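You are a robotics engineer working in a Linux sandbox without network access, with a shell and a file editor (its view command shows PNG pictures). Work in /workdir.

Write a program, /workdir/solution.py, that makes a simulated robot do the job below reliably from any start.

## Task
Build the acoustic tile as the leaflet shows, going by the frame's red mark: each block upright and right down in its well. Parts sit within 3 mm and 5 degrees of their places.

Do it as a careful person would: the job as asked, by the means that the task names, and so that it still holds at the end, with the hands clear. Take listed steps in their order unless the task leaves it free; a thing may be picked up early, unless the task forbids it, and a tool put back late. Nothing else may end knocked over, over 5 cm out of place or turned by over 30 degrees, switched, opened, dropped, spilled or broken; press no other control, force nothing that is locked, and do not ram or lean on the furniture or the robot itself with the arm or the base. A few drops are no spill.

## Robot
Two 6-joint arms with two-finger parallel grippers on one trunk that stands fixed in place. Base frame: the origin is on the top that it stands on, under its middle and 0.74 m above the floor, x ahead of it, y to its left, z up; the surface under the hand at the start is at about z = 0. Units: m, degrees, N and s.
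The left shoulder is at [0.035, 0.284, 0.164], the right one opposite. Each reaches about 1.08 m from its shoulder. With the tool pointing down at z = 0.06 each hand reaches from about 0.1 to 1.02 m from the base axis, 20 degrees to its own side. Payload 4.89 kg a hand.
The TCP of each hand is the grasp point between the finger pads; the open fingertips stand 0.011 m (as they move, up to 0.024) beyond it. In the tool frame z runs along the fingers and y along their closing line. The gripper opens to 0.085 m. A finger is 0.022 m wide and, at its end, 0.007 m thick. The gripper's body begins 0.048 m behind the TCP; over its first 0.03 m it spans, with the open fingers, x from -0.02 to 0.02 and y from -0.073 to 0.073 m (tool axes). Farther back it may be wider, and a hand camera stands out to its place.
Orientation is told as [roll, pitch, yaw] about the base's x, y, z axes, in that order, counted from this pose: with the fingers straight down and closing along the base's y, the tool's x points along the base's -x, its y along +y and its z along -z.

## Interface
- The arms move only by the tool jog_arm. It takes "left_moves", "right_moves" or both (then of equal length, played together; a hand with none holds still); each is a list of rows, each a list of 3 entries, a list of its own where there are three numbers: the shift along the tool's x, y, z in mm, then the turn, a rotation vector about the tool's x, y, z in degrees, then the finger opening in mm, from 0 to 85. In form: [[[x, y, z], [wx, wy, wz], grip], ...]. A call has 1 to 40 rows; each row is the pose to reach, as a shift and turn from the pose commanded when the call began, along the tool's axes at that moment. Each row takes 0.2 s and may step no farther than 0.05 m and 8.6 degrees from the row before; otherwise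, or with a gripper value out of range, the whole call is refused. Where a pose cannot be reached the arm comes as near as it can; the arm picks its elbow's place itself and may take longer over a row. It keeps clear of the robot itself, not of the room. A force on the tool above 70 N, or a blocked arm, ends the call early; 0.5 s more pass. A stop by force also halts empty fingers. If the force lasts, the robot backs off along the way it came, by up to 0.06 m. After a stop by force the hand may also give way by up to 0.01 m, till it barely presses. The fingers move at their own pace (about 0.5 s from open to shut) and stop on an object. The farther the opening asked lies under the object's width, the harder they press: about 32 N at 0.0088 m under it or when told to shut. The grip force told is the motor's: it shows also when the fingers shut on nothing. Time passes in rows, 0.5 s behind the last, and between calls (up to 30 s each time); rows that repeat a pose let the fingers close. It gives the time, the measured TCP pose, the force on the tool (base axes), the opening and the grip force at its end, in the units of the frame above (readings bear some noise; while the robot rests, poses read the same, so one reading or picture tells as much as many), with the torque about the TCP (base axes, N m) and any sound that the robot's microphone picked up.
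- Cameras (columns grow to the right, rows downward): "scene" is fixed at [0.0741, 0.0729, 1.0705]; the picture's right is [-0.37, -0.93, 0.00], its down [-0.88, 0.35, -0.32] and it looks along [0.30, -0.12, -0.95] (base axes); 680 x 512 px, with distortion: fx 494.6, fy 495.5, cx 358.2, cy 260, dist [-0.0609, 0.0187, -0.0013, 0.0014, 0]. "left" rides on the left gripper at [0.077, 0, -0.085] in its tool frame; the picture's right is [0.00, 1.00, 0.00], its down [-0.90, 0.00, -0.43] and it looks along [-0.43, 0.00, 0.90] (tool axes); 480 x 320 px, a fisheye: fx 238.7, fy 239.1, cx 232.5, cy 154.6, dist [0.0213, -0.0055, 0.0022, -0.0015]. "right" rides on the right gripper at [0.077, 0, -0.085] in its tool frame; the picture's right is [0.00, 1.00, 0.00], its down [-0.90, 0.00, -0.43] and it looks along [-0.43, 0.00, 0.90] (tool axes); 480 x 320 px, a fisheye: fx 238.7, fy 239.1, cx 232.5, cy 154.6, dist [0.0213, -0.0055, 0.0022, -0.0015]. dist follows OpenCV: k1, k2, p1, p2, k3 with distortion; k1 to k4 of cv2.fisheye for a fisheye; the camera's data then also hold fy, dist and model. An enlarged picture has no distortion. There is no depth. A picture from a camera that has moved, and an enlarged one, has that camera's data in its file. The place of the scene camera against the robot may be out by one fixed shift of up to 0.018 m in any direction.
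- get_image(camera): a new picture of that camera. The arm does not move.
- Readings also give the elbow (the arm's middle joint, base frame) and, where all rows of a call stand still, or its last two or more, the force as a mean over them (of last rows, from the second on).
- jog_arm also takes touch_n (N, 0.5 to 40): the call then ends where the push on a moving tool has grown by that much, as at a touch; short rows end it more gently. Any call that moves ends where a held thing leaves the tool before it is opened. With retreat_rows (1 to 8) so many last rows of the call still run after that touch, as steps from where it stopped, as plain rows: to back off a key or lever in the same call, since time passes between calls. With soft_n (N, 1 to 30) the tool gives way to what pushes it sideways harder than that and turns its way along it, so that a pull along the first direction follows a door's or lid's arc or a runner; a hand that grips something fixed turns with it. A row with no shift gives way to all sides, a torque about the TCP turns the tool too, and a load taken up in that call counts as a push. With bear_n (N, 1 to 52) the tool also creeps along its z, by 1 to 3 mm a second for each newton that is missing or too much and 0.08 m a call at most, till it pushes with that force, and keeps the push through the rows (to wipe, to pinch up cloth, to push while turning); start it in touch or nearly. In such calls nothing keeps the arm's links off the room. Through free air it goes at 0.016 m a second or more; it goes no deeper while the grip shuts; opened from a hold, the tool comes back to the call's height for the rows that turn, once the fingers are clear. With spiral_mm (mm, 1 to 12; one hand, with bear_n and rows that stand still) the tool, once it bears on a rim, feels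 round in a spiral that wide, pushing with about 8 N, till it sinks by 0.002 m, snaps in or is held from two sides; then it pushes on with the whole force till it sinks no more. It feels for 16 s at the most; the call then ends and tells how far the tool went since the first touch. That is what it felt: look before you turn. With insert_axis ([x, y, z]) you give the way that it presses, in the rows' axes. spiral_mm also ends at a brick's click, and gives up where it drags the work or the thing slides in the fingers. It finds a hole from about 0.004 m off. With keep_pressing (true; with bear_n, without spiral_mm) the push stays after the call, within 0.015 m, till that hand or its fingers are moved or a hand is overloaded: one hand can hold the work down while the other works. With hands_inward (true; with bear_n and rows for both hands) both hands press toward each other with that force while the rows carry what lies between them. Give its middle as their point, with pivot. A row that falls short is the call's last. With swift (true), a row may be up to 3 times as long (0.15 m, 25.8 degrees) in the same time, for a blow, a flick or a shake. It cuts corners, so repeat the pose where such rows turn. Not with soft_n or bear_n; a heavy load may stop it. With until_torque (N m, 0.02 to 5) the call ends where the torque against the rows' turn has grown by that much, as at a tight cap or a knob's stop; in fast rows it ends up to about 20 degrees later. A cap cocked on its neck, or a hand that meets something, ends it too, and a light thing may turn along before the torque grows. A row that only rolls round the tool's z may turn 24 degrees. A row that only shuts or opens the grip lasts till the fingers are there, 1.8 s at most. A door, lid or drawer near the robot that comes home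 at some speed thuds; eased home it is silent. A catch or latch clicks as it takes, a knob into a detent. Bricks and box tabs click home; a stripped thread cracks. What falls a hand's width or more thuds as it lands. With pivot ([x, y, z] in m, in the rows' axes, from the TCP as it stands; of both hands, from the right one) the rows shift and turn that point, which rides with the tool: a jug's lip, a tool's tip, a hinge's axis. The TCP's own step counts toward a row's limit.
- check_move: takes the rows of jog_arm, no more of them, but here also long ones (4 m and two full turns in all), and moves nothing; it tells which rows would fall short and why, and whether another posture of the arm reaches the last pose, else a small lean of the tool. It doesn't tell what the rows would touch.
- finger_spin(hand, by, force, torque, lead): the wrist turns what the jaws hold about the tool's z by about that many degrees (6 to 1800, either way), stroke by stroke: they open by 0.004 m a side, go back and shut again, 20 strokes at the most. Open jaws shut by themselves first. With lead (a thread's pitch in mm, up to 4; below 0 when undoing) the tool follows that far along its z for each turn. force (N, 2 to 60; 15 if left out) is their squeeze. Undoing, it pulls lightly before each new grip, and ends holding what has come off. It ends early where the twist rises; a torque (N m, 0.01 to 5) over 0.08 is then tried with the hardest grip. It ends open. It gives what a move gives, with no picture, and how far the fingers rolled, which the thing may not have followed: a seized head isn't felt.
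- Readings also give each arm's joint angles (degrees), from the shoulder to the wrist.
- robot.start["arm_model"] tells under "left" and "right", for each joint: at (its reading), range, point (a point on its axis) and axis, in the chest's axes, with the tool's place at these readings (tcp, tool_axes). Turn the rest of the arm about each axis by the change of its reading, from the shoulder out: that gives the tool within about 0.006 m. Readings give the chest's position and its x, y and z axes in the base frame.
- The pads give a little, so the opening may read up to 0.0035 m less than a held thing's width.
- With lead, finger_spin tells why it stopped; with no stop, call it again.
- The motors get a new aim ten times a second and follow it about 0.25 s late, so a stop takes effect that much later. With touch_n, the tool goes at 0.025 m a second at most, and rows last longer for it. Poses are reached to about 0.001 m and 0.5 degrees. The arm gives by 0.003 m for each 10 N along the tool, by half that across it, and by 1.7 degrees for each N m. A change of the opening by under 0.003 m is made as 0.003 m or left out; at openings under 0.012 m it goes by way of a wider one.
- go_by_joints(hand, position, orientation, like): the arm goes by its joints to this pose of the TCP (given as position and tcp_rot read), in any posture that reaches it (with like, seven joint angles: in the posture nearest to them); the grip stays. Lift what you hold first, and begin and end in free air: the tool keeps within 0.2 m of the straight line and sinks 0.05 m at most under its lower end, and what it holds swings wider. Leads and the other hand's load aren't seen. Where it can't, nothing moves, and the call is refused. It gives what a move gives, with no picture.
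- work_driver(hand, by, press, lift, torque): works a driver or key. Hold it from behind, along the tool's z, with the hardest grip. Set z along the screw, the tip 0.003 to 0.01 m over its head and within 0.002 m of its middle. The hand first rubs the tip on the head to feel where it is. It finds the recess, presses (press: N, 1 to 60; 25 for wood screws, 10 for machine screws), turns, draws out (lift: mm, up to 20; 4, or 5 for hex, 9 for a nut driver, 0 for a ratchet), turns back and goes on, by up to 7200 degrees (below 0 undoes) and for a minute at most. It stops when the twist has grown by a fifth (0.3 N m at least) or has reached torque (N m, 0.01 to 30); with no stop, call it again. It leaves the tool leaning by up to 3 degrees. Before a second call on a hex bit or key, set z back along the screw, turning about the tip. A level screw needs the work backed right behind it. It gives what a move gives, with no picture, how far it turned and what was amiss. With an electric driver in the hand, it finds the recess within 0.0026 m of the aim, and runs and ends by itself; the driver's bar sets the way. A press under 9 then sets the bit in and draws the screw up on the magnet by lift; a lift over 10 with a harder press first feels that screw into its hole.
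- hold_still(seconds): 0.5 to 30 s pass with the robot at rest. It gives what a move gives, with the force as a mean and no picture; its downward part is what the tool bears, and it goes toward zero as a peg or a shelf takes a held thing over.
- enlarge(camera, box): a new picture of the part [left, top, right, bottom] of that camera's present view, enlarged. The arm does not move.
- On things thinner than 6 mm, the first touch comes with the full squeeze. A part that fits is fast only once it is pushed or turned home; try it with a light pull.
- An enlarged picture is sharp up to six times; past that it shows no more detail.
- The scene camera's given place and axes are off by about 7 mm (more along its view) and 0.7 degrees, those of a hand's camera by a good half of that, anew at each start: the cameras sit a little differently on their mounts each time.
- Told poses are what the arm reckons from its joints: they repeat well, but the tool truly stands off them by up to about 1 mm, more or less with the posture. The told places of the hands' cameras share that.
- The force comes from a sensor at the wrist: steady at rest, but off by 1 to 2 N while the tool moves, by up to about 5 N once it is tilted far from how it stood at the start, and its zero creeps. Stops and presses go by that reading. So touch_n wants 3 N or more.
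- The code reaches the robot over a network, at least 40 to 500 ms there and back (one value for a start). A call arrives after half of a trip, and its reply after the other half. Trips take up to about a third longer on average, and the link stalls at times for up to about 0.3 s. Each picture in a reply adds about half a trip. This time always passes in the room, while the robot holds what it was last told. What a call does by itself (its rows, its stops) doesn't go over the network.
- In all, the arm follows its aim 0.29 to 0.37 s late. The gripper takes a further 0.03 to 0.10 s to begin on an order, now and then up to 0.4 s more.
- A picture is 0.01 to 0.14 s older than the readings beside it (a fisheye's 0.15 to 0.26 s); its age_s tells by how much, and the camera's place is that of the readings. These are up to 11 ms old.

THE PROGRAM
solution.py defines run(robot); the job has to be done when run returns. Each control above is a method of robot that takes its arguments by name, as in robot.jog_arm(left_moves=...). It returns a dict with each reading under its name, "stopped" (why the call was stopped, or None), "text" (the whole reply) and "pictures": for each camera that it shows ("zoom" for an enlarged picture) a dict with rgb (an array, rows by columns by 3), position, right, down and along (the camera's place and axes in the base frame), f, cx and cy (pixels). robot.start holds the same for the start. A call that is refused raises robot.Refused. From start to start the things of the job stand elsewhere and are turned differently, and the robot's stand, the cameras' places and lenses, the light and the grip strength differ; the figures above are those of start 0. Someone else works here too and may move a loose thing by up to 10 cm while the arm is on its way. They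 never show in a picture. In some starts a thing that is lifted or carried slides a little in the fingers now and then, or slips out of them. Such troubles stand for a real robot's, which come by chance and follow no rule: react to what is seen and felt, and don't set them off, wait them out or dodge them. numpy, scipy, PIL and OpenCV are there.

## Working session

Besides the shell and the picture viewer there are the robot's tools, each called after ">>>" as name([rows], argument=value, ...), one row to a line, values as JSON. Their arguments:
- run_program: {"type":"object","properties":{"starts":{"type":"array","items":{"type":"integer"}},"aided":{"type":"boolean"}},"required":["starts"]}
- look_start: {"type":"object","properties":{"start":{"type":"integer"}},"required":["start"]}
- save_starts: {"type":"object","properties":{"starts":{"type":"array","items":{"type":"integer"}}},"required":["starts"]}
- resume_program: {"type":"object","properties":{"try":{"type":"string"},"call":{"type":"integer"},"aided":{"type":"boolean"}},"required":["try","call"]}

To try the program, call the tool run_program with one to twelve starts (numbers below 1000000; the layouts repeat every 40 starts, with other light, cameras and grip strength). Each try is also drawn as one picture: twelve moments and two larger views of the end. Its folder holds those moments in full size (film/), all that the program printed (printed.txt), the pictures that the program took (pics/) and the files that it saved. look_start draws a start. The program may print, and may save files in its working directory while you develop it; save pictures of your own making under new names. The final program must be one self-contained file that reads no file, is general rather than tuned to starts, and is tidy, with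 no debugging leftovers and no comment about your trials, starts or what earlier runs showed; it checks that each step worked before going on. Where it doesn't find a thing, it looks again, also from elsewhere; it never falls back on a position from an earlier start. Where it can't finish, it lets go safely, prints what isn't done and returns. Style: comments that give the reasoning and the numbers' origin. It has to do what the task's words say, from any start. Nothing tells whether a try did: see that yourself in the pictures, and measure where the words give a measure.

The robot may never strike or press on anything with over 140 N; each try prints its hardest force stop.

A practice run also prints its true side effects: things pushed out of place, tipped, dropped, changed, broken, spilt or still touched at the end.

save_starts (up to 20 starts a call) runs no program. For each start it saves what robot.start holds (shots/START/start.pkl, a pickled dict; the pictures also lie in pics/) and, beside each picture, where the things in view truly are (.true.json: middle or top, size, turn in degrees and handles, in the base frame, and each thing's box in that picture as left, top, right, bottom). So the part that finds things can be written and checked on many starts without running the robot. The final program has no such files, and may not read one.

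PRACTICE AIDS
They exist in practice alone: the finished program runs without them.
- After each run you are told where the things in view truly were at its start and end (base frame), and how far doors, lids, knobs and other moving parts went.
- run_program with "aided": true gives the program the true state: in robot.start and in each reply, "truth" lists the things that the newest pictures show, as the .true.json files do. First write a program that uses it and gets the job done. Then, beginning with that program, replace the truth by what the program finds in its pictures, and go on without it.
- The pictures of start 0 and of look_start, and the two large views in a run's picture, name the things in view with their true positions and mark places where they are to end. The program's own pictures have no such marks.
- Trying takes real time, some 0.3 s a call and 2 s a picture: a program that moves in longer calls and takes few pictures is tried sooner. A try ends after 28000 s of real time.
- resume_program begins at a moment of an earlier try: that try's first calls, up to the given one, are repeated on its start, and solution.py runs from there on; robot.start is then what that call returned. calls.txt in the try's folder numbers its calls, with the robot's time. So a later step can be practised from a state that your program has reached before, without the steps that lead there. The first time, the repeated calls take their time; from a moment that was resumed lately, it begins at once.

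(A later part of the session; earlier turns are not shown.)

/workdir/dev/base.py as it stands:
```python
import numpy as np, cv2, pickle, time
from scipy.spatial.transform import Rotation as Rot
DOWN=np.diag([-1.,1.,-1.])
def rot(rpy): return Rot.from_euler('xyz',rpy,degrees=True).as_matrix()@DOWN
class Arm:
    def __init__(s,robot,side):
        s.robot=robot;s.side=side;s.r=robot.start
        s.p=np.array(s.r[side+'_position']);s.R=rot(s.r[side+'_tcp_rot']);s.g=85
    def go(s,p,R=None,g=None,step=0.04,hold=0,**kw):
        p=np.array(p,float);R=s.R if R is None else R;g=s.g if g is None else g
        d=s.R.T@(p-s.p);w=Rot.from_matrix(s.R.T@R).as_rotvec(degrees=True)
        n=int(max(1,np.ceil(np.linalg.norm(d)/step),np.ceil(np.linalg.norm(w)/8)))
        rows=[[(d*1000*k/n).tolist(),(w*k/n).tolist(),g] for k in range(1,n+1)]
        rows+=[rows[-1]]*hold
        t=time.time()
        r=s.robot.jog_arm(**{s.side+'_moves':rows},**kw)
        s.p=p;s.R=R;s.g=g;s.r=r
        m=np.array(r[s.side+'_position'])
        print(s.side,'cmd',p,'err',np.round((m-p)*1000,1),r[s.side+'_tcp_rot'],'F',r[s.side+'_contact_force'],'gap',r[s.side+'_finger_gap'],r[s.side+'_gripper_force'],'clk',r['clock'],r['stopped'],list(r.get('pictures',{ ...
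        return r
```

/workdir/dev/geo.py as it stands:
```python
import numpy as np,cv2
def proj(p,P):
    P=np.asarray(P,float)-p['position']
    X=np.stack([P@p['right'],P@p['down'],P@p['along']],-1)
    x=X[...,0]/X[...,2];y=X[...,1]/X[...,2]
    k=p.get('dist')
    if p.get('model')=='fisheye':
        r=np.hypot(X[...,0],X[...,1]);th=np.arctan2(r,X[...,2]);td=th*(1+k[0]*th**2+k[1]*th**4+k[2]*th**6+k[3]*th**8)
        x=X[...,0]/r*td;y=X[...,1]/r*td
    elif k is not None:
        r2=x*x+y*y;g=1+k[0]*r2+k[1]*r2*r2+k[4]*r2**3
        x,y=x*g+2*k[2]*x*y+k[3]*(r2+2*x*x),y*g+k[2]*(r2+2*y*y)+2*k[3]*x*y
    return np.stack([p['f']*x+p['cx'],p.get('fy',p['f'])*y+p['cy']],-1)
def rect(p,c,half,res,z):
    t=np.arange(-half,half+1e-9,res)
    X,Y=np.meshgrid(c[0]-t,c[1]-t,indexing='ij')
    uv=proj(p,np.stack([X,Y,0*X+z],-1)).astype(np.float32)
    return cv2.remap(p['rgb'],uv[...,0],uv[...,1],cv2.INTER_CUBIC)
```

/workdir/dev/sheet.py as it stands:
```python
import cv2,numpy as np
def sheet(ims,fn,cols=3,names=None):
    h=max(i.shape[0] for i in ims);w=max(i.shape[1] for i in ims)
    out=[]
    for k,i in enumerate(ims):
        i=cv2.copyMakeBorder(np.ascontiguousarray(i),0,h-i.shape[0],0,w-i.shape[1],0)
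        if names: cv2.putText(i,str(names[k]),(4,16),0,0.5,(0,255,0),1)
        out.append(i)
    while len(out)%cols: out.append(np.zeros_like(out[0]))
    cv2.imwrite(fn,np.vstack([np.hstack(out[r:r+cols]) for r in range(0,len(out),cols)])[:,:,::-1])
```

>>> run_program(starts=[19])

```text
start 19: the program ran to its end; ended at 66 s after 39 calls; force stops 0; side effects: none; picture: runs/006_start19/film.png
truly, at the start (base frame, m): cream block middle [0.29, 0.26, 0.02], turned -85.0 degrees; cream block middle [0.213, 0.34, 0.02], turned -90.0 degrees; cream block middle [0.29, -0.28, 0.02], turned -84.0 degrees; cream block middle [0.213, -0.44, 0.02], turned -95.0 degrees; orange block middle [0.29, 0.34, 0.03], turned -89.0 degrees; orange block middle [0.213, 0.18, 0.03], turned -91.0 degrees; orange block middle [0.29, -0.44, 0.03], turned -86.0 degrees; orange block middle [0.213, -0.28, 0.03], turned -94.0 degrees; blue block middle [0.367, 0.26, 0.04], turned -86.0 degrees; blue block middle [0.29, 0.18, 0.04], turned -89.0 degrees; blue block middle [0.367, -0.28, 0.04], turned -85.0 degrees; blue block middle [0.29, -0.36, 0.04], turned -90.0 degrees; brown block middle [0.367, 0.34, 0.05], turned -91.0 degrees; brown block middle [0.367, 0.18, 0.05], turned -87.0 degrees; brown block middle [0.367, -0.36, 0.05], turned -84.0 degrees; brown block middle [0.367, -0.44, 0.05], turned -92.0 degrees
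truly, at the end (base frame, m): cream block middle [0.29, 0.26, 0.02], turned -85.0 degrees; cream block middle [0.213, 0.34, 0.02], turned -90.0 degrees; cream block middle [0.29, -0.28, 0.02], turned -84.0 degrees; cream block middle [0.213, -0.44, 0.02], turned -95.0 degrees; orange block middle [0.29, 0.34, 0.03], turned -89.0 degrees; orange block middle [0.213, 0.18, 0.03], turned -91.0 degrees; orange block middle [0.29, -0.44, 0.03], turned -86.0 degrees; orange block middle [0.213, -0.28, 0.03], turned -94.0 degrees; blue block middle [0.367, 0.26, 0.04], turned -86.0 degrees; blue block middle [0.29, 0.18, 0.04], turned -89.0 degrees; blue block middle [0.367, -0.28, 0.04], turned -85.0 degrees; blue block middle [0.29, -0.36, 0.04], turned -90.0 degrees; brown block middle [0.367, 0.34, 0.05], turned -91.0 degrees; brown block middle [0.367, 0.18, 0.05], turned -87.0 degrees; brown block middle [0.367, -0.36, 0.05], turned -84.0 degrees; brown block middle [0.367, -0.44, 0.05], turned -92.0 degrees
.1 clk 19.9 None [] 3.1
left cmd [0.29 0.   0.1 ] err [-0.3  0.5 -0.3] [0.2, -0.1, 89.8] F [0.6, -0.2, 0.2] gap 0.0564 0.1 clk 22.6 None [] 2.3
left cmd [0.29 0.   0.1 ] err [-0.3  0.5 -0.3] [0.2, -0.1, 89.8] F [0.8, -0.2, 0.1] gap 0.0405 0.0 clk 25.3 None [] 2.8
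left cmd [0.29 0.   0.1 ] err [-0.5  0.4  0.1] [0.1, -0.1, -0.1] F [0.4, -0.2, -0.2] gap 0.0405 0.0 clk 29.8 None [] 5.5
left cmd [0.29 0.   0.1 ] err [-0.5  0.3 -0.2] [0.0, -0.1, -89.9] F [0.3, 0.0, -0.4] gap 0.0564 0.1 clk 34.3 None [] 4.8
right cmd [ 0.33 -0.3   0.3 ] err [ 0.   0.1 -0.5] [-0.1, -0.1, 89.9] F [0.0, 0.4, -0.5] gap 0.0852 0.1 clk 37.4 None [] 3.2
left cmd [ 0.27 -0.05  0.09] err [-0.1  0.2  0.3] [-0.2, -0.1, -0.2] F [0.4, -0.5, 0.1] gap 0.0 24.4 clk 41.3 None [] 7.3
left cmd [ 0.268 -0.028  0.07 ] err [ 0.  -0.1  0.4] [-0.3, -0.1, -0.2] F [-0.4, -0.5, 0.3] gap 0.0 24.4 clk 42.6 None [] 2.4
left cmd [ 0.2683 -0.0277  0.07  ] err [-0.4  0.6  0. ] [-0.2, -0.1, -0.2] F [-0.2, -0.3, -0.3] gap 0.0 24.0 clk 43.9 None [] 2.8
left cmd [ 0.2686 -0.0274  0.07  ] err [-0.7  0.3  0. ] [-0.2, -0.1, -0.2] F [-0.3, -0.7, -0.1] gap 0.0 24.3 clk 45.1 None [] 1.4
left cmd [ 0.2683 -0.0277  0.07  ] err [-0.4  0.6  0. ] [-0.2, -0.1, -0.2] F [-0.3, -0.8, -0.2] gap 0.0 24.5 clk 46.4 None [] 1.5
left cmd [ 0.268 -0.028  0.07 ] err [-0.1  0.9 -0.1] [-0.2, -0.1, -0.2] F [-0.2, -0.5, -0.1] gap 0.0 23.7 clk 47.7 None [] 1.6
left cmd [ 0.268 -0.028  0.03 ] err [ 0.1 -0.1  9.8] [-0.2, 0.0, -0.2] F [0.1, -0.3, 0.4] gap 0.0 24.3 clk 51.2 stopped in row 13 (left hand): the force on the tool changed by as much as was asked; the commanded pose now lies on the row's line, as far along as the tool got [] 5.6
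[0.2681, -0.0281, 0.0398] [0.3, -0.3, 0.2]
[0.2674, -0.0276, 0.0796] [0.1, -0.3, -0.2]
left cmd [ 0.268 -0.028  0.08 ] err [ 0.7  0.3 -0.1] [-0.2, -0.1, -0.2] F [0.3, -0.3, -0.7] gap 0.0 24.1 clk 55.3 None [] 1.8
left cmd [0.14 0.1  0.08] err [ 0.7 -0.1 -0.6] [-0.4, -0.2, -0.2] F [1.0, -0.9, -0.5] gap 0.0 23.6 clk 57.3 None [] 3.4
left cmd [0.14  0.1   0.035] err [-0.1  0.2  0.5] [-0.2, -0.1, -0.2] F [0.1, -0.8, -0.1] gap 0.0399 0.0 clk 59.3 None [] 2.6
left cmd [0.14  0.1   0.018] err [ 0.4 -0.2  4.5] [-0.1, -0.1, -0.2] F [0.5, -0.5, 0.7] gap 0.0399 0.5 clk 62.1 stopped in row 9 (left hand): the force on the tool changed by as much as was asked; the commanded pose now lies on the row's line, as far along as the tool got [] 4.5
[0.1403, 0.0998, 0.0226] [0.5, -0.4, 0.8]
[0.1399, 0.1001, 0.0625] [-0.3, -0.2, 0.0]
```

```bash
cd /workdir; head -24 runs/006_start19/printed.txt | cut -c1-700; uname -a; python3 -c "
import pickle,sys;sys.path.insert(0,'dev')
from sheet import *
from geo import *
log=pickle.load(open('runs/006_start19/log.pkl','rb'))
ims=[]
for n in ['grip85','grip56','grip40','side','back']:
    p=log[n]['pictures']['zoom'];T=np.array(log[n]['left_position'])
    a=np.arange(-0.11,0.11,0.0005);b=np.arange(0.18,-0.04,-0.0005)
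    A,B=np.meshgrid(a,b)
    uv=proj(p,np.stack([T[0]+A,T[1]+0*A,T[2]+B],-1)).astype(np.float32)
    im=cv2.remap(p['rgb'],uv[...,0],uv[...,1],cv2.INTER_CUBIC)
    im=(255*(im/255.)**0.6).astype(np.uint8)
    for k in range(0,440,40):
        im[k,::4]=(0,255,0);im[::4,k+20]=(0,255,0)
    cv2.circle(im,(220,360),3,(255,0,0),-1)
    ims.append(im)
sheet(ims+[log['side']['pictures']['zoom']['rgb']],'/tmp/a.png')
"
```

```text
2 /workdir/runs/006_start19 posix.uname_result(sysname='Linux', nodename='vm', release='7.3.0-fc-v793', version='#1 SMP PREEMPT_DYNAMIC Tue Jan  1 00:00:00 UTC 1980', machine='x86_64')
left cmd [0.35 0.26 0.3 ] err [-0.3  0.   0.2] [-0.2, -0.1, 0.0] F [0.4, -0.8, -0.8] gap 0.0852 0.1 clk 2.3 None [] 3.4
right cmd [ 0.36 -0.36  0.25] err [-0.5 -0.4 -0.2] [-0.1, -0.2, 0.0] F [0.0, 0.3, -0.2] gap 0.0852 0.0 clk 4.7 None [] 3.5
CHK right [0.213, -0.44, 0.045] {'stopped': None, 'right hand would fall short': "row 1, 2 (row 1: the arm would meet the robot's body; short by 0.056 m and 0.0 degrees; no clear posture reaches the last pose from here; it does with the tool turned by [-21.0, 21.0, 0.0] degrees about the base axes)", 'pictures': {}} right hand would fall short: row 1, 2 (row 1: the arm would meet the robot's body; short by 0.056 m and 0.0 degrees; no clear posture reaches the last pose from here; it does with the tool turned by [-21.0, 21.0, 0.0] degrees about the base axes) 0.8
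CHK right [0.213, -0.44, 0.045] {'stopped': None, 'right hand would fall short': "row 1, 2 (row 1: the arm would meet the robot's body; short by 0.056 m and 29.0 degrees; no clear posture reaches the last pose from here; it does with the tool turned by [0.0, 30.0, 0.0] degrees about the base axes)", 'pictures': {}} right hand would fall short: row 1, 2 (row 1: the arm would meet the robot's body; short by 0.056 m and 29.0 degrees; no clear posture reaches the last pose from here; it does with the tool turned by [0.0, 30.0, 0.0] degrees about the base axes) 1.7
CHK right [0.213, -0.44, 0.045] {'stopped': None, 'right hand would fall short': "row 1, 2 (row 1: the arm would meet the robot's body; short by 0.056 m and 56.0 degrees; no clear posture reaches the last pose from here; it does with the tool turned by [-30.0, 3.0, 0.0] degrees about the base axes)", 'pictures': {}} right hand would fall short: row 1, 2 (row 1: the arm would meet the robot's body; short by 0.056 m and 56.0 degrees; no clear posture reaches the last pose from here; it does with the tool turned by [-30.0, 3.0, 0.0] degrees about the base axes) 0.8
CHK right [0.213, -0.44, 0.045] {'stopped': None, 'right hand would fall short': "row 1, 2 (row 1: the arm would meet the robot's body; short by 0.056 m and 29.0 degrees; no clear posture reaches the last pose from here; it does with the tool turned by [0.0, 30.0, 0.0] degrees about the base axes)", 'pictures': {}} right hand would fall short: row 1, 2 (row 1: the arm would meet the robot's body; short by 0.056 m and 29.0 degrees; no clear posture reaches the last pose from here; it does with the tool turned by [0.0, 30.0, 0.0] degrees about the base axes) 1.0
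CHK right [0.263, -0.44, 0.045] {'stopped': None, 'right hand would fall short': "row 1, 2 (row 1: the arm would meet the robot's body; short by 0.006 m and 0.0 degrees; no clear posture reaches the last pose from here; it does with the tool turned by [-11.0, 11.0, 0.0] degrees about the base axes)", 'pictures': {}} right hand would fall short: row 1, 2 (row 1: the arm would meet the robot's body; short by 0.006 m and 0.0 degrees; no clear posture reaches the last pose from here; it does with the tool turned by [-11.0, 11.0, 0.0] degrees about the base axes) 0.6
CHK right [0.263, -0.44, 0.045] {'stopped': None, 'right hand would fall short': "row 1, 2 (row 1: the arm would meet the robot's body; short by 0.005 m and 3.0 degrees; no clear posture reaches the last pose from here; it does with the tool turned by [-11.0, 11.0, 0.0] degrees about the base axes)", 'pictures': {}} right hand would fall short: row 1, 2 (row 1: the arm would meet the robot's body; short by 0.005 m and 3.0 degrees; no clear posture reaches the last pose from here; it does with the tool turned by [-11.0, 11.0, 0.0] degrees about the base axes) 0.6
CHK right [0.263, -0.44, 0.045] {'stopped': None, 'right hand would fall short': "row 1, 2 (row 1: the arm would meet the robot's body; short by 0.005 m and 3.0 degrees; no clear posture reaches the last pose from here; it does with the tool turned by [0.0, 15.0, 0.0] degrees about the base axes)", 'pictures': {}} right hand would fall short: row 1, 2 (row 1: the arm would meet the robot's body; short by 0.005 m and 3.0 degrees; no clear posture reaches the last pose from here; it does with the tool turned by [0.0, 15.0, 0.0] degrees about the base axes) 0.6
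CHK left [0.213, -0.44, 0.045] {'stopped': None, 'left hand would fall short': 'row 1, 2 (row 1: the arm would meet the other arm; short by 0.195 m and 0.0 degrees; no clear posture reaches the last pose from here; it does with the tool turned by [-21.0, 21.0, 0.0] degrees about the base axes)', 'pictures': {}} left hand would fall short: row 1, 2 (row 1: the arm would meet the other arm; short by 0.195 m and 0.0 degrees; no clear posture reaches the last pose from here; it does with the tool turned by [-21.0, 21.0, 0.0] degrees about the base axes) 0.9
left cmd [0.29 0.   0.1 ] err [-0.5  0.3 -0.3] [0.2, -0.2, 89.9] F [0.7, -0.3, 0.0] gap 0.0852 0.2 clk 11.8 None [] 4.3
right cmd [ 0.29 -0.2   0.17] err [-0.2  0.4 -0.3] [0.0, 0.0, 90.0] F [0.5, -0.5, -0.3] gap 0.0852 0.1 clk 15.2 None [] 5.4
right cmd [ 0.29 -0.17  0.19] err [0.  0.1 0.2] [0.1, -54.9, 90.0] F [0.8, 0.6, 0.1] gap 0.0852 0.0 clk 17.9 None [] 3.2
left cmd [0.29 0.   0.1 ] err [-0.3  0.5 -0.2] [0.2, -0.1, 89.8] F [0.7, -0.4, 0.0] gap 0.0852 0.1 clk 19.9 None [] 3.1
left cmd [0.29 0.   0.1 ] err [-0.3  0.5 -0.3] [0.2, -0.1, 89.8] F [0.6, -0.2, 0.2] gap 0.0564 0.1 clk 22.6 None [] 2.3
left cmd [0.29 0.   0.1 ] err [-0.3  0.5 -0.3] [0.2, -0.1, 89.8] F [0.8, -0.2, 0.1] gap 0.0405 0.0 clk 25.3 None [] 2.8
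left cmd [0.29 0.   0.1 ] err [-0.5  0.4  0.1] [0.1, -0.1, -0.1] F [0.4, -0.2, -0.2] gap 0.0405 0.0 clk 29.8 None [] 5.5
left cmd [0.29 0.   0.1 ] err [-0.5  0.3 -0.2] [0.0, -0.1, -89.9] F [0.3, 0.0, -0.4] gap 0.0564 0.1 clk 34.3 None [] 4.8
right cmd [ 0.33 -0.3   0.3 ] err [ 0.   0.1 -0.5] [-0.1, -0.1, 89.9] F [0.0, 0.4, -0.5] gap 0.0852 0.1 clk 37.4 None [] 3.2
left cmd [ 0.27 -0.05  0.09] err [-0.1  0.2  0.3] [-0.2, -0.1, -0.2] F [0.4, -0.5, 0.1] gap 0.0 24.4 clk 41.3 None [] 7.3
left cmd [ 0.268 -0.028  0.07 ] err [ 0.  -0.1  0.4] [-0.3, -0.1, -0.2] F [-0.4, -0.5, 0.3] gap 0.0 24.4 clk 42.6 None [] 2.4
left cmd [ 0.2683 -0.0277  0.07  ] err [-0.4  0.6  0. ] [-0.2, -0.1, -0.2] F [-0.2, -0.3, -0.3] gap 0.0 24.0 clk 43.9 None [] 2.8
left cmd [ 0.2686 -0.0274  0.07  ] err [-0.7  0.3  0. ] [-0.2, -0.1, -0.2] F [-0.3, -0.7, -0.1] gap 0.0 24.3 clk 45.1 None [] 1.4
Linux vm 7.3.0-fc-v793 #1 SMP PREEMPT_DYNAMIC Tue Jan  1 00:00:00 UTC 1980 x86_64 GNU/LinuxTraceback (most recent call last):
  File "<string>", line 8, in <module>
    p=log[n]['pictures']['zoom'];T=np.array(log[n]['left_position'])
                                            ~~~~~~^^^^^^^^^^^^^^^^^
KeyError: 'left_position'
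```

View /tmp/a.png

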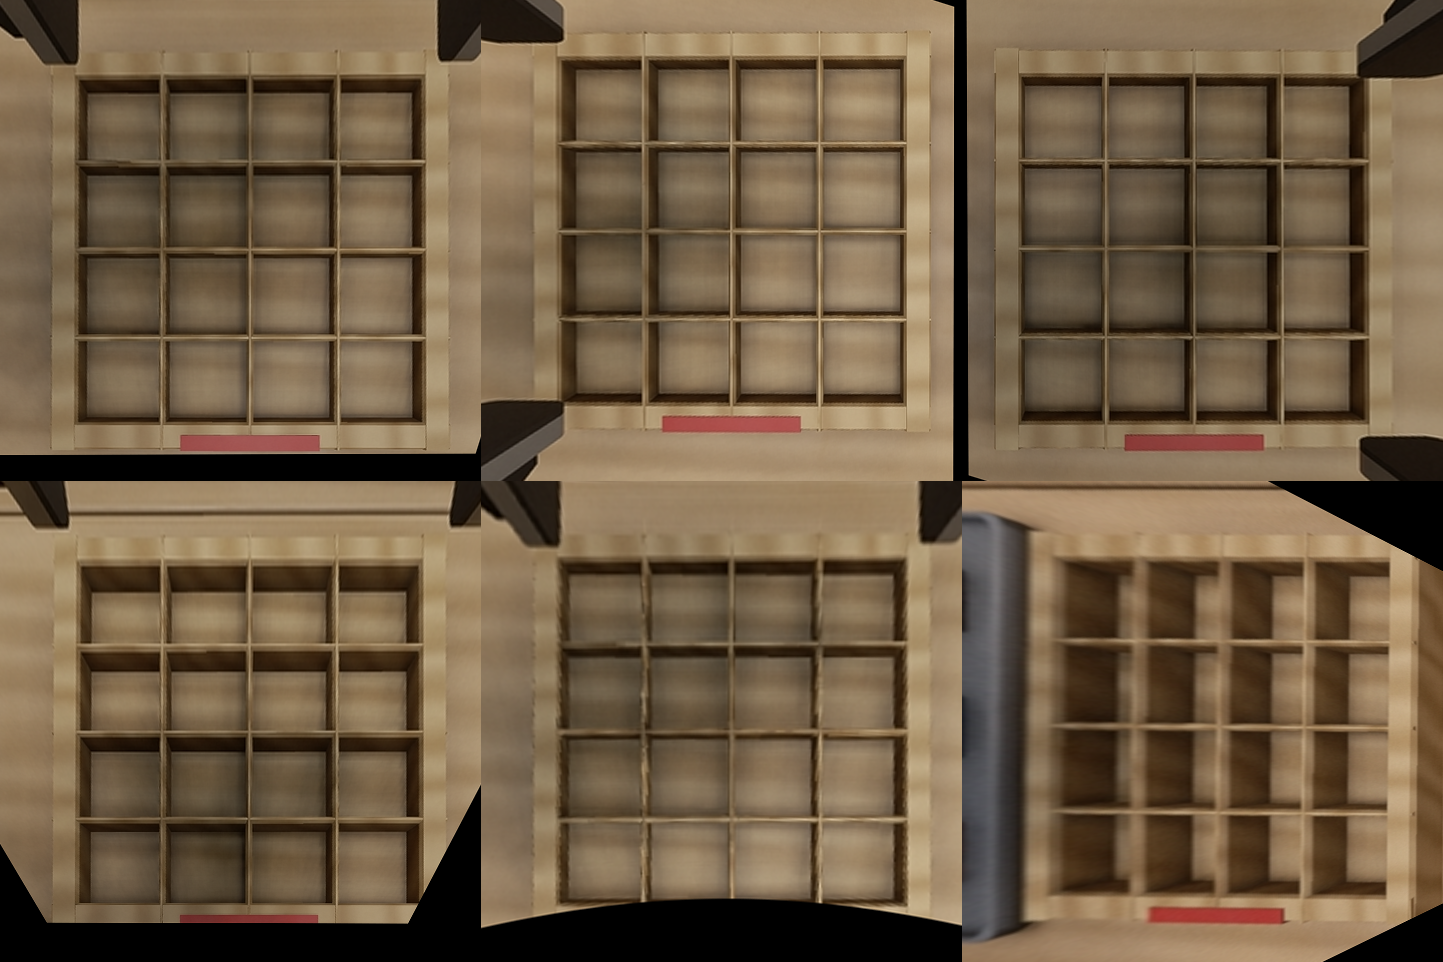

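```bash
cd /workdir; python3 -c "
import pickle,sys;sys.path.insert(0,'dev')
from sheet import *
from geo import *
log=pickle.load(open('runs/006_start19/log.pkl','rb'))
ims=[]
for n in ['grip85','grip56','grip40','side','back']:
    p=log[n]['pictures']['zoom'];T=np.array([0.29,0,0.1])
    a=np.arange(-0.11,0.11,0.0005);b=np.arange(0.18,-0.04,-0.0005)
    A,B=np.meshgrid(a,b)
    uv=proj(p,np.stack([T[0]+A,T[1]+0*A,T[2]+B],-1)).astype(np.float32)
    im=cv2.remap(p['rgb'],uv[...,0],uv[...,1],cv2.INTER_CUBIC)
    im=(255*(im/255.)**0.6).astype(np.uint8)
    for k in range(0,440,40):
        im[k,::4]=(0,255,0);im[::4,k+20]=(0,255,0)
    cv2.circle(im,(220,360),3,(255,0,0),-1)
    ims.append(im)
sheet(ims+[log['side']['pictures']['zoom']['rgb']],'/tmp/c.png')
print(log['side'].keys())
"
```

```text
dict_keys(['stopped', 'text', '2.02 times; it has an f, cx and cy of its own', 'pictures'])
```

View /tmp/c.png

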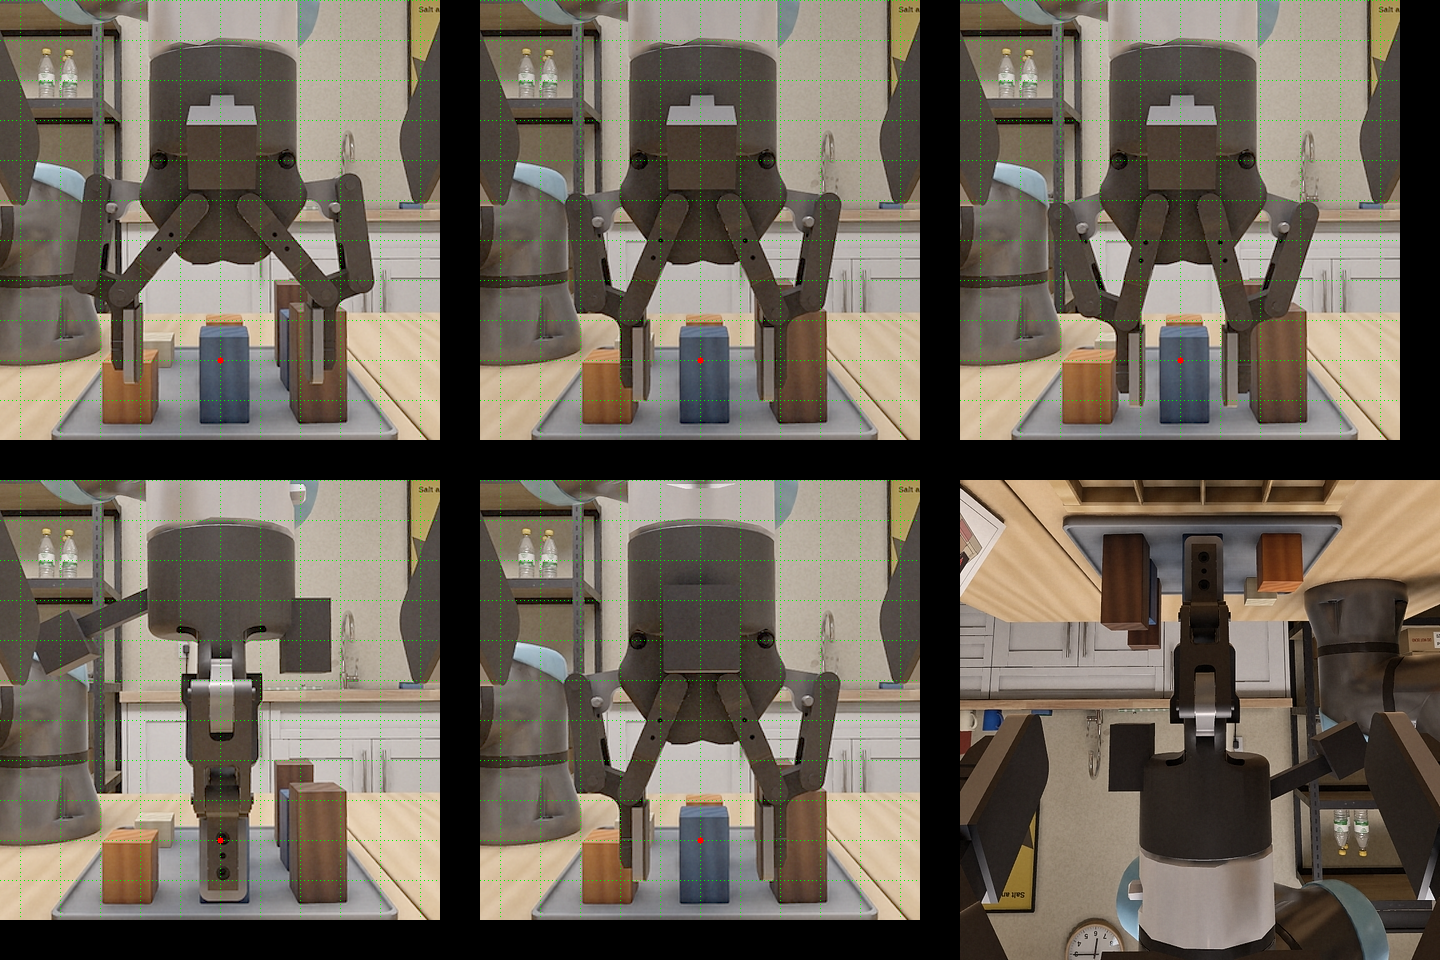

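```bash
cd /workdir; cat dev/base.py > solution.py; cat >> solution.py <<'E'
def run(robot):
    t0=time.time()
    L=Arm(robot,'left');Rr=Arm(robot,'right');log={}
    def z(n,A,box):
        r=robot.enlarge(camera=A.side,box=box);log[n]=dict(pic=r['pictures']['zoom'],p=A.r[A.side+'_position'],rot=A.r[A.side+'_tcp_rot'],truth=r.get('truth'))
    T=robot.start['truth'];log['truth']=T
    d=np.array(T[0]['centre'])-[0.34,0.31,0.02];c=np.array([0.34,0,0])+d
    for A,s in ((L,1),(Rr,-1)):
        A.go([A.p[0],A.p[1],0.33]);A.go([0.34,s*0.30,0.30],rot([0,0,0]),hold=1)
        z(A.side+'_survey',A,[60,0,420,200])
    for A,s in ((L,1),(Rr,-1)):
        if s>0:
            A.go([0.34,0.04,0.30],hold=1);z('mid',A,[60,0,420,200])
            A.go([0.40,0.04,0.32],rot([0,-40,0]),hold=1);z('leaf',A,[40,0,440,240])
        for yaw in (0,-90*s,90*s) if False else (0,90,-90):
            o=0.015*np.array([np.cos(np.radians(yaw)),np.sin(np.radians(yaw)),0])
            A.go(c+o+[0,0,0.17],rot([0,0,yaw]),hold=1);z(f'{A.side}_cal{yaw}',A,[105,0,360,200])
        A.go(c+[0,s*0.31,0.20],rot([0,0,0]),hold=1);z(A.side+'_tray',A,[80,0,390,200])
        A.go(c+[0,s*0.31,0.125],g=58,hold=1);z(A.side+'_hover',A,[105,10,360,265])
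        A.go([0.36,s*0.36,0.30],g=85)
    pickle.dump(log,open('log.pkl','wb'));print('real',time.time()-t0,t0)
E
sed -i "s/^        print(s.side,'cmd'/        if r['stopped'] or np.abs(m-p).max()>0.002: print(s.side,'cmd'/" solution.py
```

```text
(no output)
```

>>> run_program(starts=[1,4,7,10,16,22,25,34], aided=true)

```text
start 1: the program ran to its end; ended at 56 s after 32 calls; force stops 0; side effects: none; picture: runs/007_start1/film.png
truly, at the start (base frame, m): cream block middle [0.34, 0.36, 0.02], turned -85.0 degrees; cream block middle [0.263, 0.44, 0.02], turned -90.0 degrees; cream block middle [0.34, -0.18, 0.02], turned -84.0 degrees; cream block middle [0.263, -0.34, 0.02], turned -95.0 degrees; orange block middle [0.34, 0.44, 0.03], turned -89.0 degrees; orange block middle [0.263, 0.28, 0.03], turned -92.0 degrees; orange block middle [0.34, -0.34, 0.03], turned -86.0 degrees; orange block middle [0.263, -0.18, 0.03], turned -94.0 degrees; blue block middle [0.417, 0.36, 0.04], turned -86.0 degrees; blue block middle [0.34, 0.28, 0.04], turned -89.0 degrees; blue block middle [0.417, -0.18, 0.04], turned -85.0 degrees; blue block middle [0.34, -0.26, 0.04], turned -90.0 degrees; brown block middle [0.431, 0.445, 0.05], turned 75.0 degrees; brown block middle [0.417, 0.28, 0.05], turned -87.0 degrees; brown block middle [0.417, -0.26, 0.05], turned -84.0 degrees; brown block middle [0.417, -0.34, 0.05], turned -92.0 degrees
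truly, at the end (base frame, m): cream block middle [0.34, 0.36, 0.02], turned -85.0 degrees; cream block middle [0.263, 0.44, 0.02], turned -90.0 degrees; cream block middle [0.34, -0.18, 0.02], turned -84.0 degrees; cream block middle [0.263, -0.34, 0.02], turned -95.0 degrees; orange block middle [0.34, 0.44, 0.03], turned -89.0 degrees; orange block middle [0.263, 0.28, 0.03], turned -92.0 degrees; orange block middle [0.34, -0.34, 0.03], turned -86.0 degrees; orange block middle [0.263, -0.18, 0.03], turned -94.0 degrees; blue block middle [0.417, 0.36, 0.04], turned -86.0 degrees; blue block middle [0.34, 0.28, 0.04], turned -89.0 degrees; blue block middle [0.417, -0.18, 0.04], turned -85.0 degrees; blue block middle [0.273, -0.281, 0.04], turned -88.0 degrees; brown block middle [0.431, 0.445, 0.05], turned 75.0 degrees; brown block middle [0.417, 0.28, 0.05], turned -87.0 degrees; brown block middle [0.417, -0.26, 0.05], turned -84.0 degrees; brown block middle [0.417, -0.34, 0.05], turned -92.0 degrees
real 100.25630259513855 1798247929.9397721

start 4: the program ran to its end; ended at 55 s after 32 calls; force stops 0; side effects: none; picture: runs/007_start4/film.png
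truly, at the start (base frame, m): cream block middle [0.34, 0.26, 0.02], turned -85.0 degrees; cream block middle [0.263, 0.34, 0.02], turned -90.0 degrees; cream block middle [0.34, -0.28, 0.02], turned -84.0 degrees; cream block middle [0.263, -0.44, 0.02], turned -95.0 degrees; orange block middle [0.34, 0.34, 0.03], turned -89.0 degrees; orange block middle [0.263, 0.18, 0.03], turned -92.0 degrees; orange block middle [0.34, -0.44, 0.03], turned -86.0 degrees; orange block middle [0.263, -0.28, 0.03], turned -94.0 degrees; blue block middle [0.417, 0.26, 0.04], turned -86.0 degrees; blue block middle [0.34, 0.18, 0.04], turned -89.0 degrees; blue block middle [0.417, -0.28, 0.04], turned -85.0 degrees; blue block middle [0.34, -0.36, 0.04], turned -90.0 degrees; brown block middle [0.417, 0.34, 0.05], turned -91.0 degrees; brown block middle [0.417, 0.18, 0.05], turned -87.0 degrees; brown block middle [0.417, -0.36, 0.05], turned -84.0 degrees; brown block middle [0.417, -0.44, 0.05], turned -92.0 degrees
truly, at the end (base frame, m): cream block middle [0.34, 0.26, 0.02], turned -85.0 degrees; cream block middle [0.263, 0.34, 0.02], turned -90.0 degrees; cream block middle [0.34, -0.28, 0.02], turned -84.0 degrees; cream block middle [0.263, -0.44, 0.02], turned -95.0 degrees; orange block middle [0.34, 0.34, 0.03], turned -89.0 degrees; orange block middle [0.263, 0.18, 0.03], turned -92.0 degrees; orange block middle [0.34, -0.44, 0.03], turned -86.0 degrees; orange block middle [0.263, -0.28, 0.03], turned -94.0 degrees; blue block middle [0.417, 0.26, 0.04], turned -86.0 degrees; blue block middle [0.34, 0.18, 0.04], turned -89.0 degrees; blue block middle [0.417, -0.28, 0.04], turned -85.0 degrees; blue block middle [0.34, -0.36, 0.04], turned -90.0 degrees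; brown block middle [0.417, 0.34, 0.05], turned -91.0 degrees; brown block middle [0.417, 0.18, 0.05], turned -87.0 degrees; brown block middle [0.417, -0.36, 0.05], turned -84.0 degrees; brown block middle [0.417, -0.44, 0.05], turned -92.0 degrees
real 104.96994686126709 1798247883.9393933

start 7: the program ran to its end; ended at 62 s after 32 calls; force stops 0; side effects: none; picture: runs/007_start7/film.png
truly, at the start (base frame, m): cream block middle [0.34, 0.41, 0.02], turned -85.0 degrees; cream block middle [0.263, 0.49, 0.02], turned -90.0 degrees; cream block middle [0.34, -0.13, 0.02], turned -84.0 degrees; cream block middle [0.263, -0.29, 0.02], turned -95.0 degrees; orange block middle [0.34, 0.49, 0.03], turned -89.0 degrees; orange block middle [0.263, 0.33, 0.03], turned -92.0 degrees; orange block middle [0.34, -0.29, 0.03], turned -86.0 degrees; orange block middle [0.263, -0.13, 0.03], turned -94.0 degrees; blue block middle [0.417, 0.41, 0.04], turned -86.0 degrees; blue block middle [0.34, 0.33, 0.04], turned -89.0 degrees; blue block middle [0.417, -0.13, 0.04], turned -85.0 degrees; blue block middle [0.34, -0.21, 0.04], turned -90.0 degrees; brown block middle [0.417, 0.49, 0.05], turned -91.0 degrees; brown block middle [0.417, 0.33, 0.05], turned -87.0 degrees; brown block middle [0.417, -0.21, 0.05], turned -84.0 degrees; brown block middle [0.417, -0.29, 0.05], turned -92.0 degrees
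truly, at the end (base frame, m): cream block middle [0.34, 0.41, 0.02], turned -85.0 degrees; cream block middle [0.263, 0.49, 0.02], turned -90.0 degrees; cream block middle [0.34, -0.13, 0.02], turned -84.0 degrees; cream block middle [0.263, -0.29, 0.02], turned -95.0 degrees; orange block middle [0.34, 0.49, 0.03], turned -89.0 degrees; orange block middle [0.263, 0.33, 0.03], turned -92.0 degrees; orange block middle [0.34, -0.29, 0.03], turned -86.0 degrees; orange block middle [0.263, -0.13, 0.03], turned -94.0 degrees; blue block middle [0.417, 0.41, 0.04], turned -86.0 degrees; blue block middle [0.34, 0.33, 0.04], turned -89.0 degrees; blue block middle [0.417, -0.13, 0.04], turned -85.0 degrees; blue block middle [0.34, -0.21, 0.04], turned -90.0 degrees; brown block middle [0.417, 0.49, 0.05], turned -91.0 degrees; brown block middle [0.417, 0.33, 0.05], turned -87.0 degrees; brown block middle [0.417, -0.21, 0.05], turned -84.0 degrees; brown block middle [0.417, -0.29, 0.05], turned -92.0 degrees
real 109.83230924606323 1798247932.7361417

start 10: the program ran to its end; ended at 50 s after 32 calls; force stops 0; side effects: none; picture: runs/007_start10/film.png
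truly, at the start (base frame, m): cream block middle [0.34, 0.31, 0.02], turned -85.0 degrees; cream block middle [0.263, 0.39, 0.02], turned -90.0 degrees; cream block middle [0.34, -0.23, 0.02], turned -84.0 degrees; cream block middle [0.263, -0.39, 0.02], turned -95.0 degrees; orange block middle [0.34, 0.39, 0.03], turned -89.0 degrees; orange block middle [0.263, 0.23, 0.03], turned -92.0 degrees; orange block middle [0.34, -0.39, 0.03], turned -86.0 degrees; orange block middle [0.263, -0.23, 0.03], turned -94.0 degrees; blue block middle [0.417, 0.31, 0.04], turned -86.0 degrees; blue block middle [0.34, 0.23, 0.04], turned -89.0 degrees; blue block middle [0.417, -0.23, 0.04], turned -85.0 degrees; blue block middle [0.34, -0.31, 0.04], turned -90.0 degrees; brown block middle [0.435, 0.408, 0.05], turned -156.0 degrees; brown block middle [0.417, 0.23, 0.05], turned -87.0 degrees; brown block middle [0.417, -0.31, 0.05], turned -84.0 degrees; brown block middle [0.417, -0.39, 0.05], turned -92.0 degrees
truly, at the end (base frame, m): cream block middle [0.34, 0.31, 0.02], turned -85.0 degrees; cream block middle [0.263, 0.39, 0.02], turned -90.0 degrees; cream block middle [0.34, -0.23, 0.02], turned -84.0 degrees; cream block middle [0.263, -0.39, 0.02], turned -95.0 degrees; orange block middle [0.34, 0.39, 0.03], turned -89.0 degrees; orange block middle [0.263, 0.23, 0.03], turned -92.0 degrees; orange block middle [0.34, -0.39, 0.03], turned -86.0 degrees; orange block middle [0.263, -0.23, 0.03], turned -94.0 degrees; blue block middle [0.417, 0.31, 0.04], turned -86.0 degrees; blue block middle [0.34, 0.23, 0.04], turned -89.0 degrees; blue block middle [0.417, -0.23, 0.04], turned -85.0 degrees; blue block middle [0.34, -0.31, 0.04], turned -90.0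 degrees; brown block middle [0.435, 0.408, 0.05], turned -156.0 degrees; brown block middle [0.417, 0.23, 0.05], turned -87.0 degrees; brown block middle [0.417, -0.31, 0.05], turned -84.0 degrees; brown block middle [0.417, -0.39, 0.05], turned -92.0 degrees
real 96.49069166183472 1798247880.7795537

start 16: the program ran to its end; ended at 59 s after 32 calls; force stops 0; side effects: none; picture: runs/007_start16/film.png
truly, at the start (base frame, m): cream block middle [0.34, 0.31, 0.02], turned -85.0 degrees; cream block middle [0.263, 0.39, 0.02], turned -90.0 degrees; cream block middle [0.34, -0.23, 0.02], turned -84.0 degrees; cream block middle [0.263, -0.39, 0.02], turned -95.0 degrees; orange block middle [0.34, 0.39, 0.03], turned -89.0 degrees; orange block middle [0.263, 0.23, 0.03], turned -91.0 degrees; orange block middle [0.34, -0.39, 0.03], turned -86.0 degrees; orange block middle [0.263, -0.23, 0.03], turned -94.0 degrees; blue block middle [0.417, 0.31, 0.04], turned -86.0 degrees; blue block middle [0.34, 0.23, 0.04], turned -89.0 degrees; blue block middle [0.417, -0.23, 0.04], turned -85.0 degrees; blue block middle [0.34, -0.31, 0.04], turned -90.0 degrees; brown block middle [0.428, 0.419, 0.05], turned 180.0 degrees; brown block middle [0.417, 0.23, 0.05], turned -87.0 degrees; brown block middle [0.417, -0.31, 0.05], turned -84.0 degrees; brown block middle [0.417, -0.39, 0.05], turned -92.0 degrees
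truly, at the end (base frame, m): cream block middle [0.34, 0.31, 0.02], turned -85.0 degrees; cream block middle [0.263, 0.39, 0.02], turned -90.0 degrees; cream block middle [0.34, -0.23, 0.02], turned -84.0 degrees; cream block middle [0.263, -0.39, 0.02], turned -95.0 degrees; orange block middle [0.34, 0.39, 0.03], turned -89.0 degrees; orange block middle [0.263, 0.23, 0.03], turned -91.0 degrees; orange block middle [0.34, -0.39, 0.03], turned -86.0 degrees; orange block middle [0.263, -0.23, 0.03], turned -94.0 degrees; blue block middle [0.417, 0.31, 0.04], turned -86.0 degrees; blue block middle [0.34, 0.23, 0.04], turned -89.0 degrees; blue block middle [0.417, -0.23, 0.04], turned -85.0 degrees; blue block middle [0.34, -0.31, 0.04], turned -90.0 degrees; brown block middle [0.428, 0.419, 0.05], turned 180.0 degrees; brown block middle [0.417, 0.23, 0.05], turned -87.0 degrees; brown block middle [0.417, -0.31, 0.05], turned -84.0 degrees; brown block middle [0.417, -0.39, 0.05], turned -92.0 degrees
real 102.67099118232727 1798247932.6542766

start 22: the program ran to its end; ended at 49 s after 32 calls; force stops 0; side effects: none; picture: runs/007_start22/film.png
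truly, at the start (base frame, m): cream block middle [0.34, 0.31, 0.02], turned -85.0 degrees; cream block middle [0.263, 0.39, 0.02], turned -90.0 degrees; cream block middle [0.34, -0.23, 0.02], turned -84.0 degrees; cream block middle [0.263, -0.39, 0.02], turned -95.0 degrees; orange block middle [0.34, 0.39, 0.03], turned -89.0 degrees; orange block middle [0.263, 0.23, 0.03], turned -92.0 degrees; orange block middle [0.34, -0.39, 0.03], turned -86.0 degrees; orange block middle [0.263, -0.23, 0.03], turned -94.0 degrees; blue block middle [0.417, 0.31, 0.04], turned -86.0 degrees; blue block middle [0.34, 0.23, 0.04], turned -89.0 degrees; blue block middle [0.417, -0.23, 0.04], turned -85.0 degrees; blue block middle [0.34, -0.31, 0.04], turned -90.0 degrees; brown block middle [0.417, 0.39, 0.05], turned -91.0 degrees; brown block middle [0.417, 0.23, 0.05], turned -87.0 degrees; brown block middle [0.417, -0.31, 0.05], turned -84.0 degrees; brown block middle [0.417, -0.39, 0.05], turned -92.0 degrees
truly, at the end (base frame, m): cream block middle [0.34, 0.31, 0.02], turned -85.0 degrees; cream block middle [0.263, 0.39, 0.02], turned -90.0 degrees; cream block middle [0.34, -0.23, 0.02], turned -84.0 degrees; cream block middle [0.263, -0.39, 0.02], turned -95.0 degrees; orange block middle [0.34, 0.39, 0.03], turned -89.0 degrees; orange block middle [0.263, 0.23, 0.03], turned -92.0 degrees; orange block middle [0.34, -0.39, 0.03], turned -86.0 degrees; orange block middle [0.263, -0.23, 0.03], turned -94.0 degrees; blue block middle [0.417, 0.31, 0.04], turned -86.0 degrees; blue block middle [0.34, 0.23, 0.04], turned -89.0 degrees; blue block middle [0.417, -0.23, 0.04], turned -85.0 degrees; blue block middle [0.34, -0.31, 0.04], turned -90.0 degrees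; brown block middle [0.417, 0.39, 0.05], turned -91.0 degrees; brown block middle [0.417, 0.23, 0.05], turned -87.0 degrees; brown block middle [0.417, -0.31, 0.05], turned -84.0 degrees; brown block middle [0.417, -0.39, 0.05], turned -92.0 degrees
real 98.77326512336731 1798247882.1361496

start 25: the program ran to its end; ended at 63 s after 32 calls; force stops 0; side effects: none; picture: runs/007_start25/film.png
truly, at the start (base frame, m): cream block middle [0.29, 0.26, 0.02], turned -85.0 degrees; cream block middle [0.213, 0.34, 0.02], turned -90.0 degrees; cream block middle [0.29, -0.28, 0.02], turned -84.0 degrees; cream block middle [0.213, -0.44, 0.02], turned -95.0 degrees; orange block middle [0.29, 0.34, 0.03], turned -89.0 degrees; orange block middle [0.213, 0.18, 0.03], turned -92.0 degrees; orange block middle [0.29, -0.44, 0.03], turned -86.0 degrees; orange block middle [0.213, -0.28, 0.03], turned -94.0 degrees; blue block middle [0.367, 0.26, 0.04], turned -86.0 degrees; blue block middle [0.29, 0.18, 0.04], turned -89.0 degrees; blue block middle [0.367, -0.28, 0.04], turned -85.0 degrees; blue block middle [0.29, -0.36, 0.04], turned -90.0 degrees; brown block middle [0.367, 0.34, 0.05], turned -91.0 degrees; brown block middle [0.367, 0.18, 0.05], turned -87.0 degrees; brown block middle [0.367, -0.36, 0.05], turned -84.0 degrees; brown block middle [0.367, -0.44, 0.05], turned -92.0 degrees
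truly, at the end (base frame, m): cream block middle [0.29, 0.26, 0.02], turned -85.0 degrees; cream block middle [0.213, 0.34, 0.02], turned -90.0 degrees; cream block middle [0.29, -0.28, 0.02], turned -84.0 degrees; cream block middle [0.213, -0.44, 0.02], turned -95.0 degrees; orange block middle [0.29, 0.34, 0.03], turned -89.0 degrees; orange block middle [0.213, 0.18, 0.03], turned -92.0 degrees; orange block middle [0.29, -0.44, 0.03], turned -86.0 degrees; orange block middle [0.213, -0.28, 0.03], turned -94.0 degrees; blue block middle [0.367, 0.26, 0.04], turned -86.0 degrees; blue block middle [0.29, 0.18, 0.04], turned -89.0 degrees; blue block middle [0.367, -0.28, 0.04], turned -85.0 degrees; blue block middle [0.29, -0.36, 0.04], turned -90.0 degrees; brown block middle [0.367, 0.34, 0.05], turned -91.0 degrees; brown block middle [0.367, 0.18, 0.05], turned -87.0 degrees; brown block middle [0.367, -0.36, 0.05], turned -84.0 degrees; brown block middle [0.367, -0.44, 0.05], turned -92.0 degrees
real 112.50590419769287 1798247932.5698175

start 34: the program ran to its end; ended at 48 s after 32 calls; force stops 0; side effects: none; picture: runs/007_start34/film.png
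truly, at the start (base frame, m): cream block middle [0.29, 0.26, 0.02], turned -85.0 degrees; cream block middle [0.213, 0.34, 0.02], turned -90.0 degrees; cream block middle [0.291, -0.283, 0.02], turned -83.0 degrees; cream block middle [0.217, -0.444, 0.02], turned -94.0 degrees; orange block middle [0.29, 0.34, 0.03], turned -89.0 degrees; orange block middle [0.213, 0.18, 0.03], turned -91.0 degrees; orange block middle [0.294, -0.443, 0.03], turned -86.0 degrees; orange block middle [0.214, -0.284, 0.03], turned -93.0 degrees; blue block middle [0.367, 0.26, 0.04], turned -86.0 degrees; blue block middle [0.29, 0.18, 0.04], turned -89.0 degrees; blue block middle [0.368, -0.282, 0.04], turned -84.0 degrees; blue block middle [0.293, -0.363, 0.04], turned -89.0 degrees; brown block middle [0.383, 0.325, 0.05], turned 52.0 degrees; brown block middle [0.367, 0.18, 0.05], turned -87.0 degrees; brown block middle [0.37, -0.362, 0.05], turned -83.0 degrees; brown block middle [0.371, -0.442, 0.05], turned -91.0 degrees
truly, at the end (base frame, m): cream block middle [0.29, 0.26, 0.02], turned -85.0 degrees; cream block middle [0.213, 0.34, 0.02], turned -90.0 degrees; cream block middle [0.291, -0.283, 0.02], turned -83.0 degrees; cream block middle [0.217, -0.444, 0.02], turned -94.0 degrees; orange block middle [0.29, 0.34, 0.03], turned -89.0 degrees; orange block middle [0.213, 0.18, 0.03], turned -91.0 degrees; orange block middle [0.294, -0.443, 0.03], turned -86.0 degrees; orange block middle [0.214, -0.284, 0.03], turned -93.0 degrees; blue block middle [0.367, 0.26, 0.04], turned -86.0 degrees; blue block middle [0.29, 0.18, 0.04], turned -89.0 degrees; blue block middle [0.368, -0.282, 0.04], turned -84.0 degrees; blue block middle [0.293, -0.363, 0.04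], turned -89.0 degrees; brown block middle [0.383, 0.325, 0.05], turned 52.0 degrees; brown block middle [0.367, 0.18, 0.05], turned -87.0 degrees; brown block middle [0.37, -0.362, 0.05], turned -83.0 degrees; brown block middle [0.371, -0.442, 0.05], turned -91.0 degrees
real 94.61261534690857 1798247882.7851303
```

```bash
cd /workdir; tail -n 3 runs/0*/printed.txt | grep -A3 -E "00[7-9]|01" | cut -c1-200
```

```text
left cmd [0.14  0.1   0.018] err [ 0.4 -0.2  4.5] [-0.1, -0.1, -0.2] F [0.5, -0.5, 0.7] gap 0.0399 0.5 clk 62.1 stopped in row 9 (left hand): the force on the tool changed by as much as was asked; the
[0.1403, 0.0998, 0.0226] [0.5, -0.4, 0.8]
[0.1399, 0.1001, 0.0625] [-0.3, -0.2, 0.0]

==> runs/007_start1/printed.txt <==
real 100.25630259513855 1798247929.9397721

==> runs/007_start10/printed.txt <==
real 96.49069166183472 1798247880.7795537

==> runs/007_start16/printed.txt <==
real 102.67099118232727 1798247932.6542766

==> runs/007_start22/printed.txt <==
real 98.77326512336731 1798247882.1361496

==> runs/007_start25/printed.txt <==
real 112.50590419769287 1798247932.5698175

==> runs/007_start34/printed.txt <==
real 94.61261534690857 1798247882.7851303

==> runs/007_start4/printed.txt <==
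real 104.96994686126709 1798247883.9393933

==> runs/007_start7/printed.txt <==
real 109.83230924606323 1798247932.7361417
```

```bash
cd /workdir; python3 -c "
import pickle,sys;sys.path.insert(0,'dev')
from sheet import *
S=[1,4,7,10,16,22,25,34]
logs={s:pickle.load(open(f'runs/007_start{s}/log.pkl','rb')) for s in S}
ims=[];names=[]
for s in S:
    for n in ['left_survey','right_survey','leaf','right_cal90','right_hover']:
        ims.append(cv2.resize(logs[s][n]['pic']['rgb'],(300,300),interpolation=cv2.INTER_AREA));names.append(f'{s} {n}')
sheet(ims[:20],'/tmp/a.png',5,names[:20]);sheet(ims[20:],'/tmp/b.png',5,names[20:])
"
```

```text
(no output)
```

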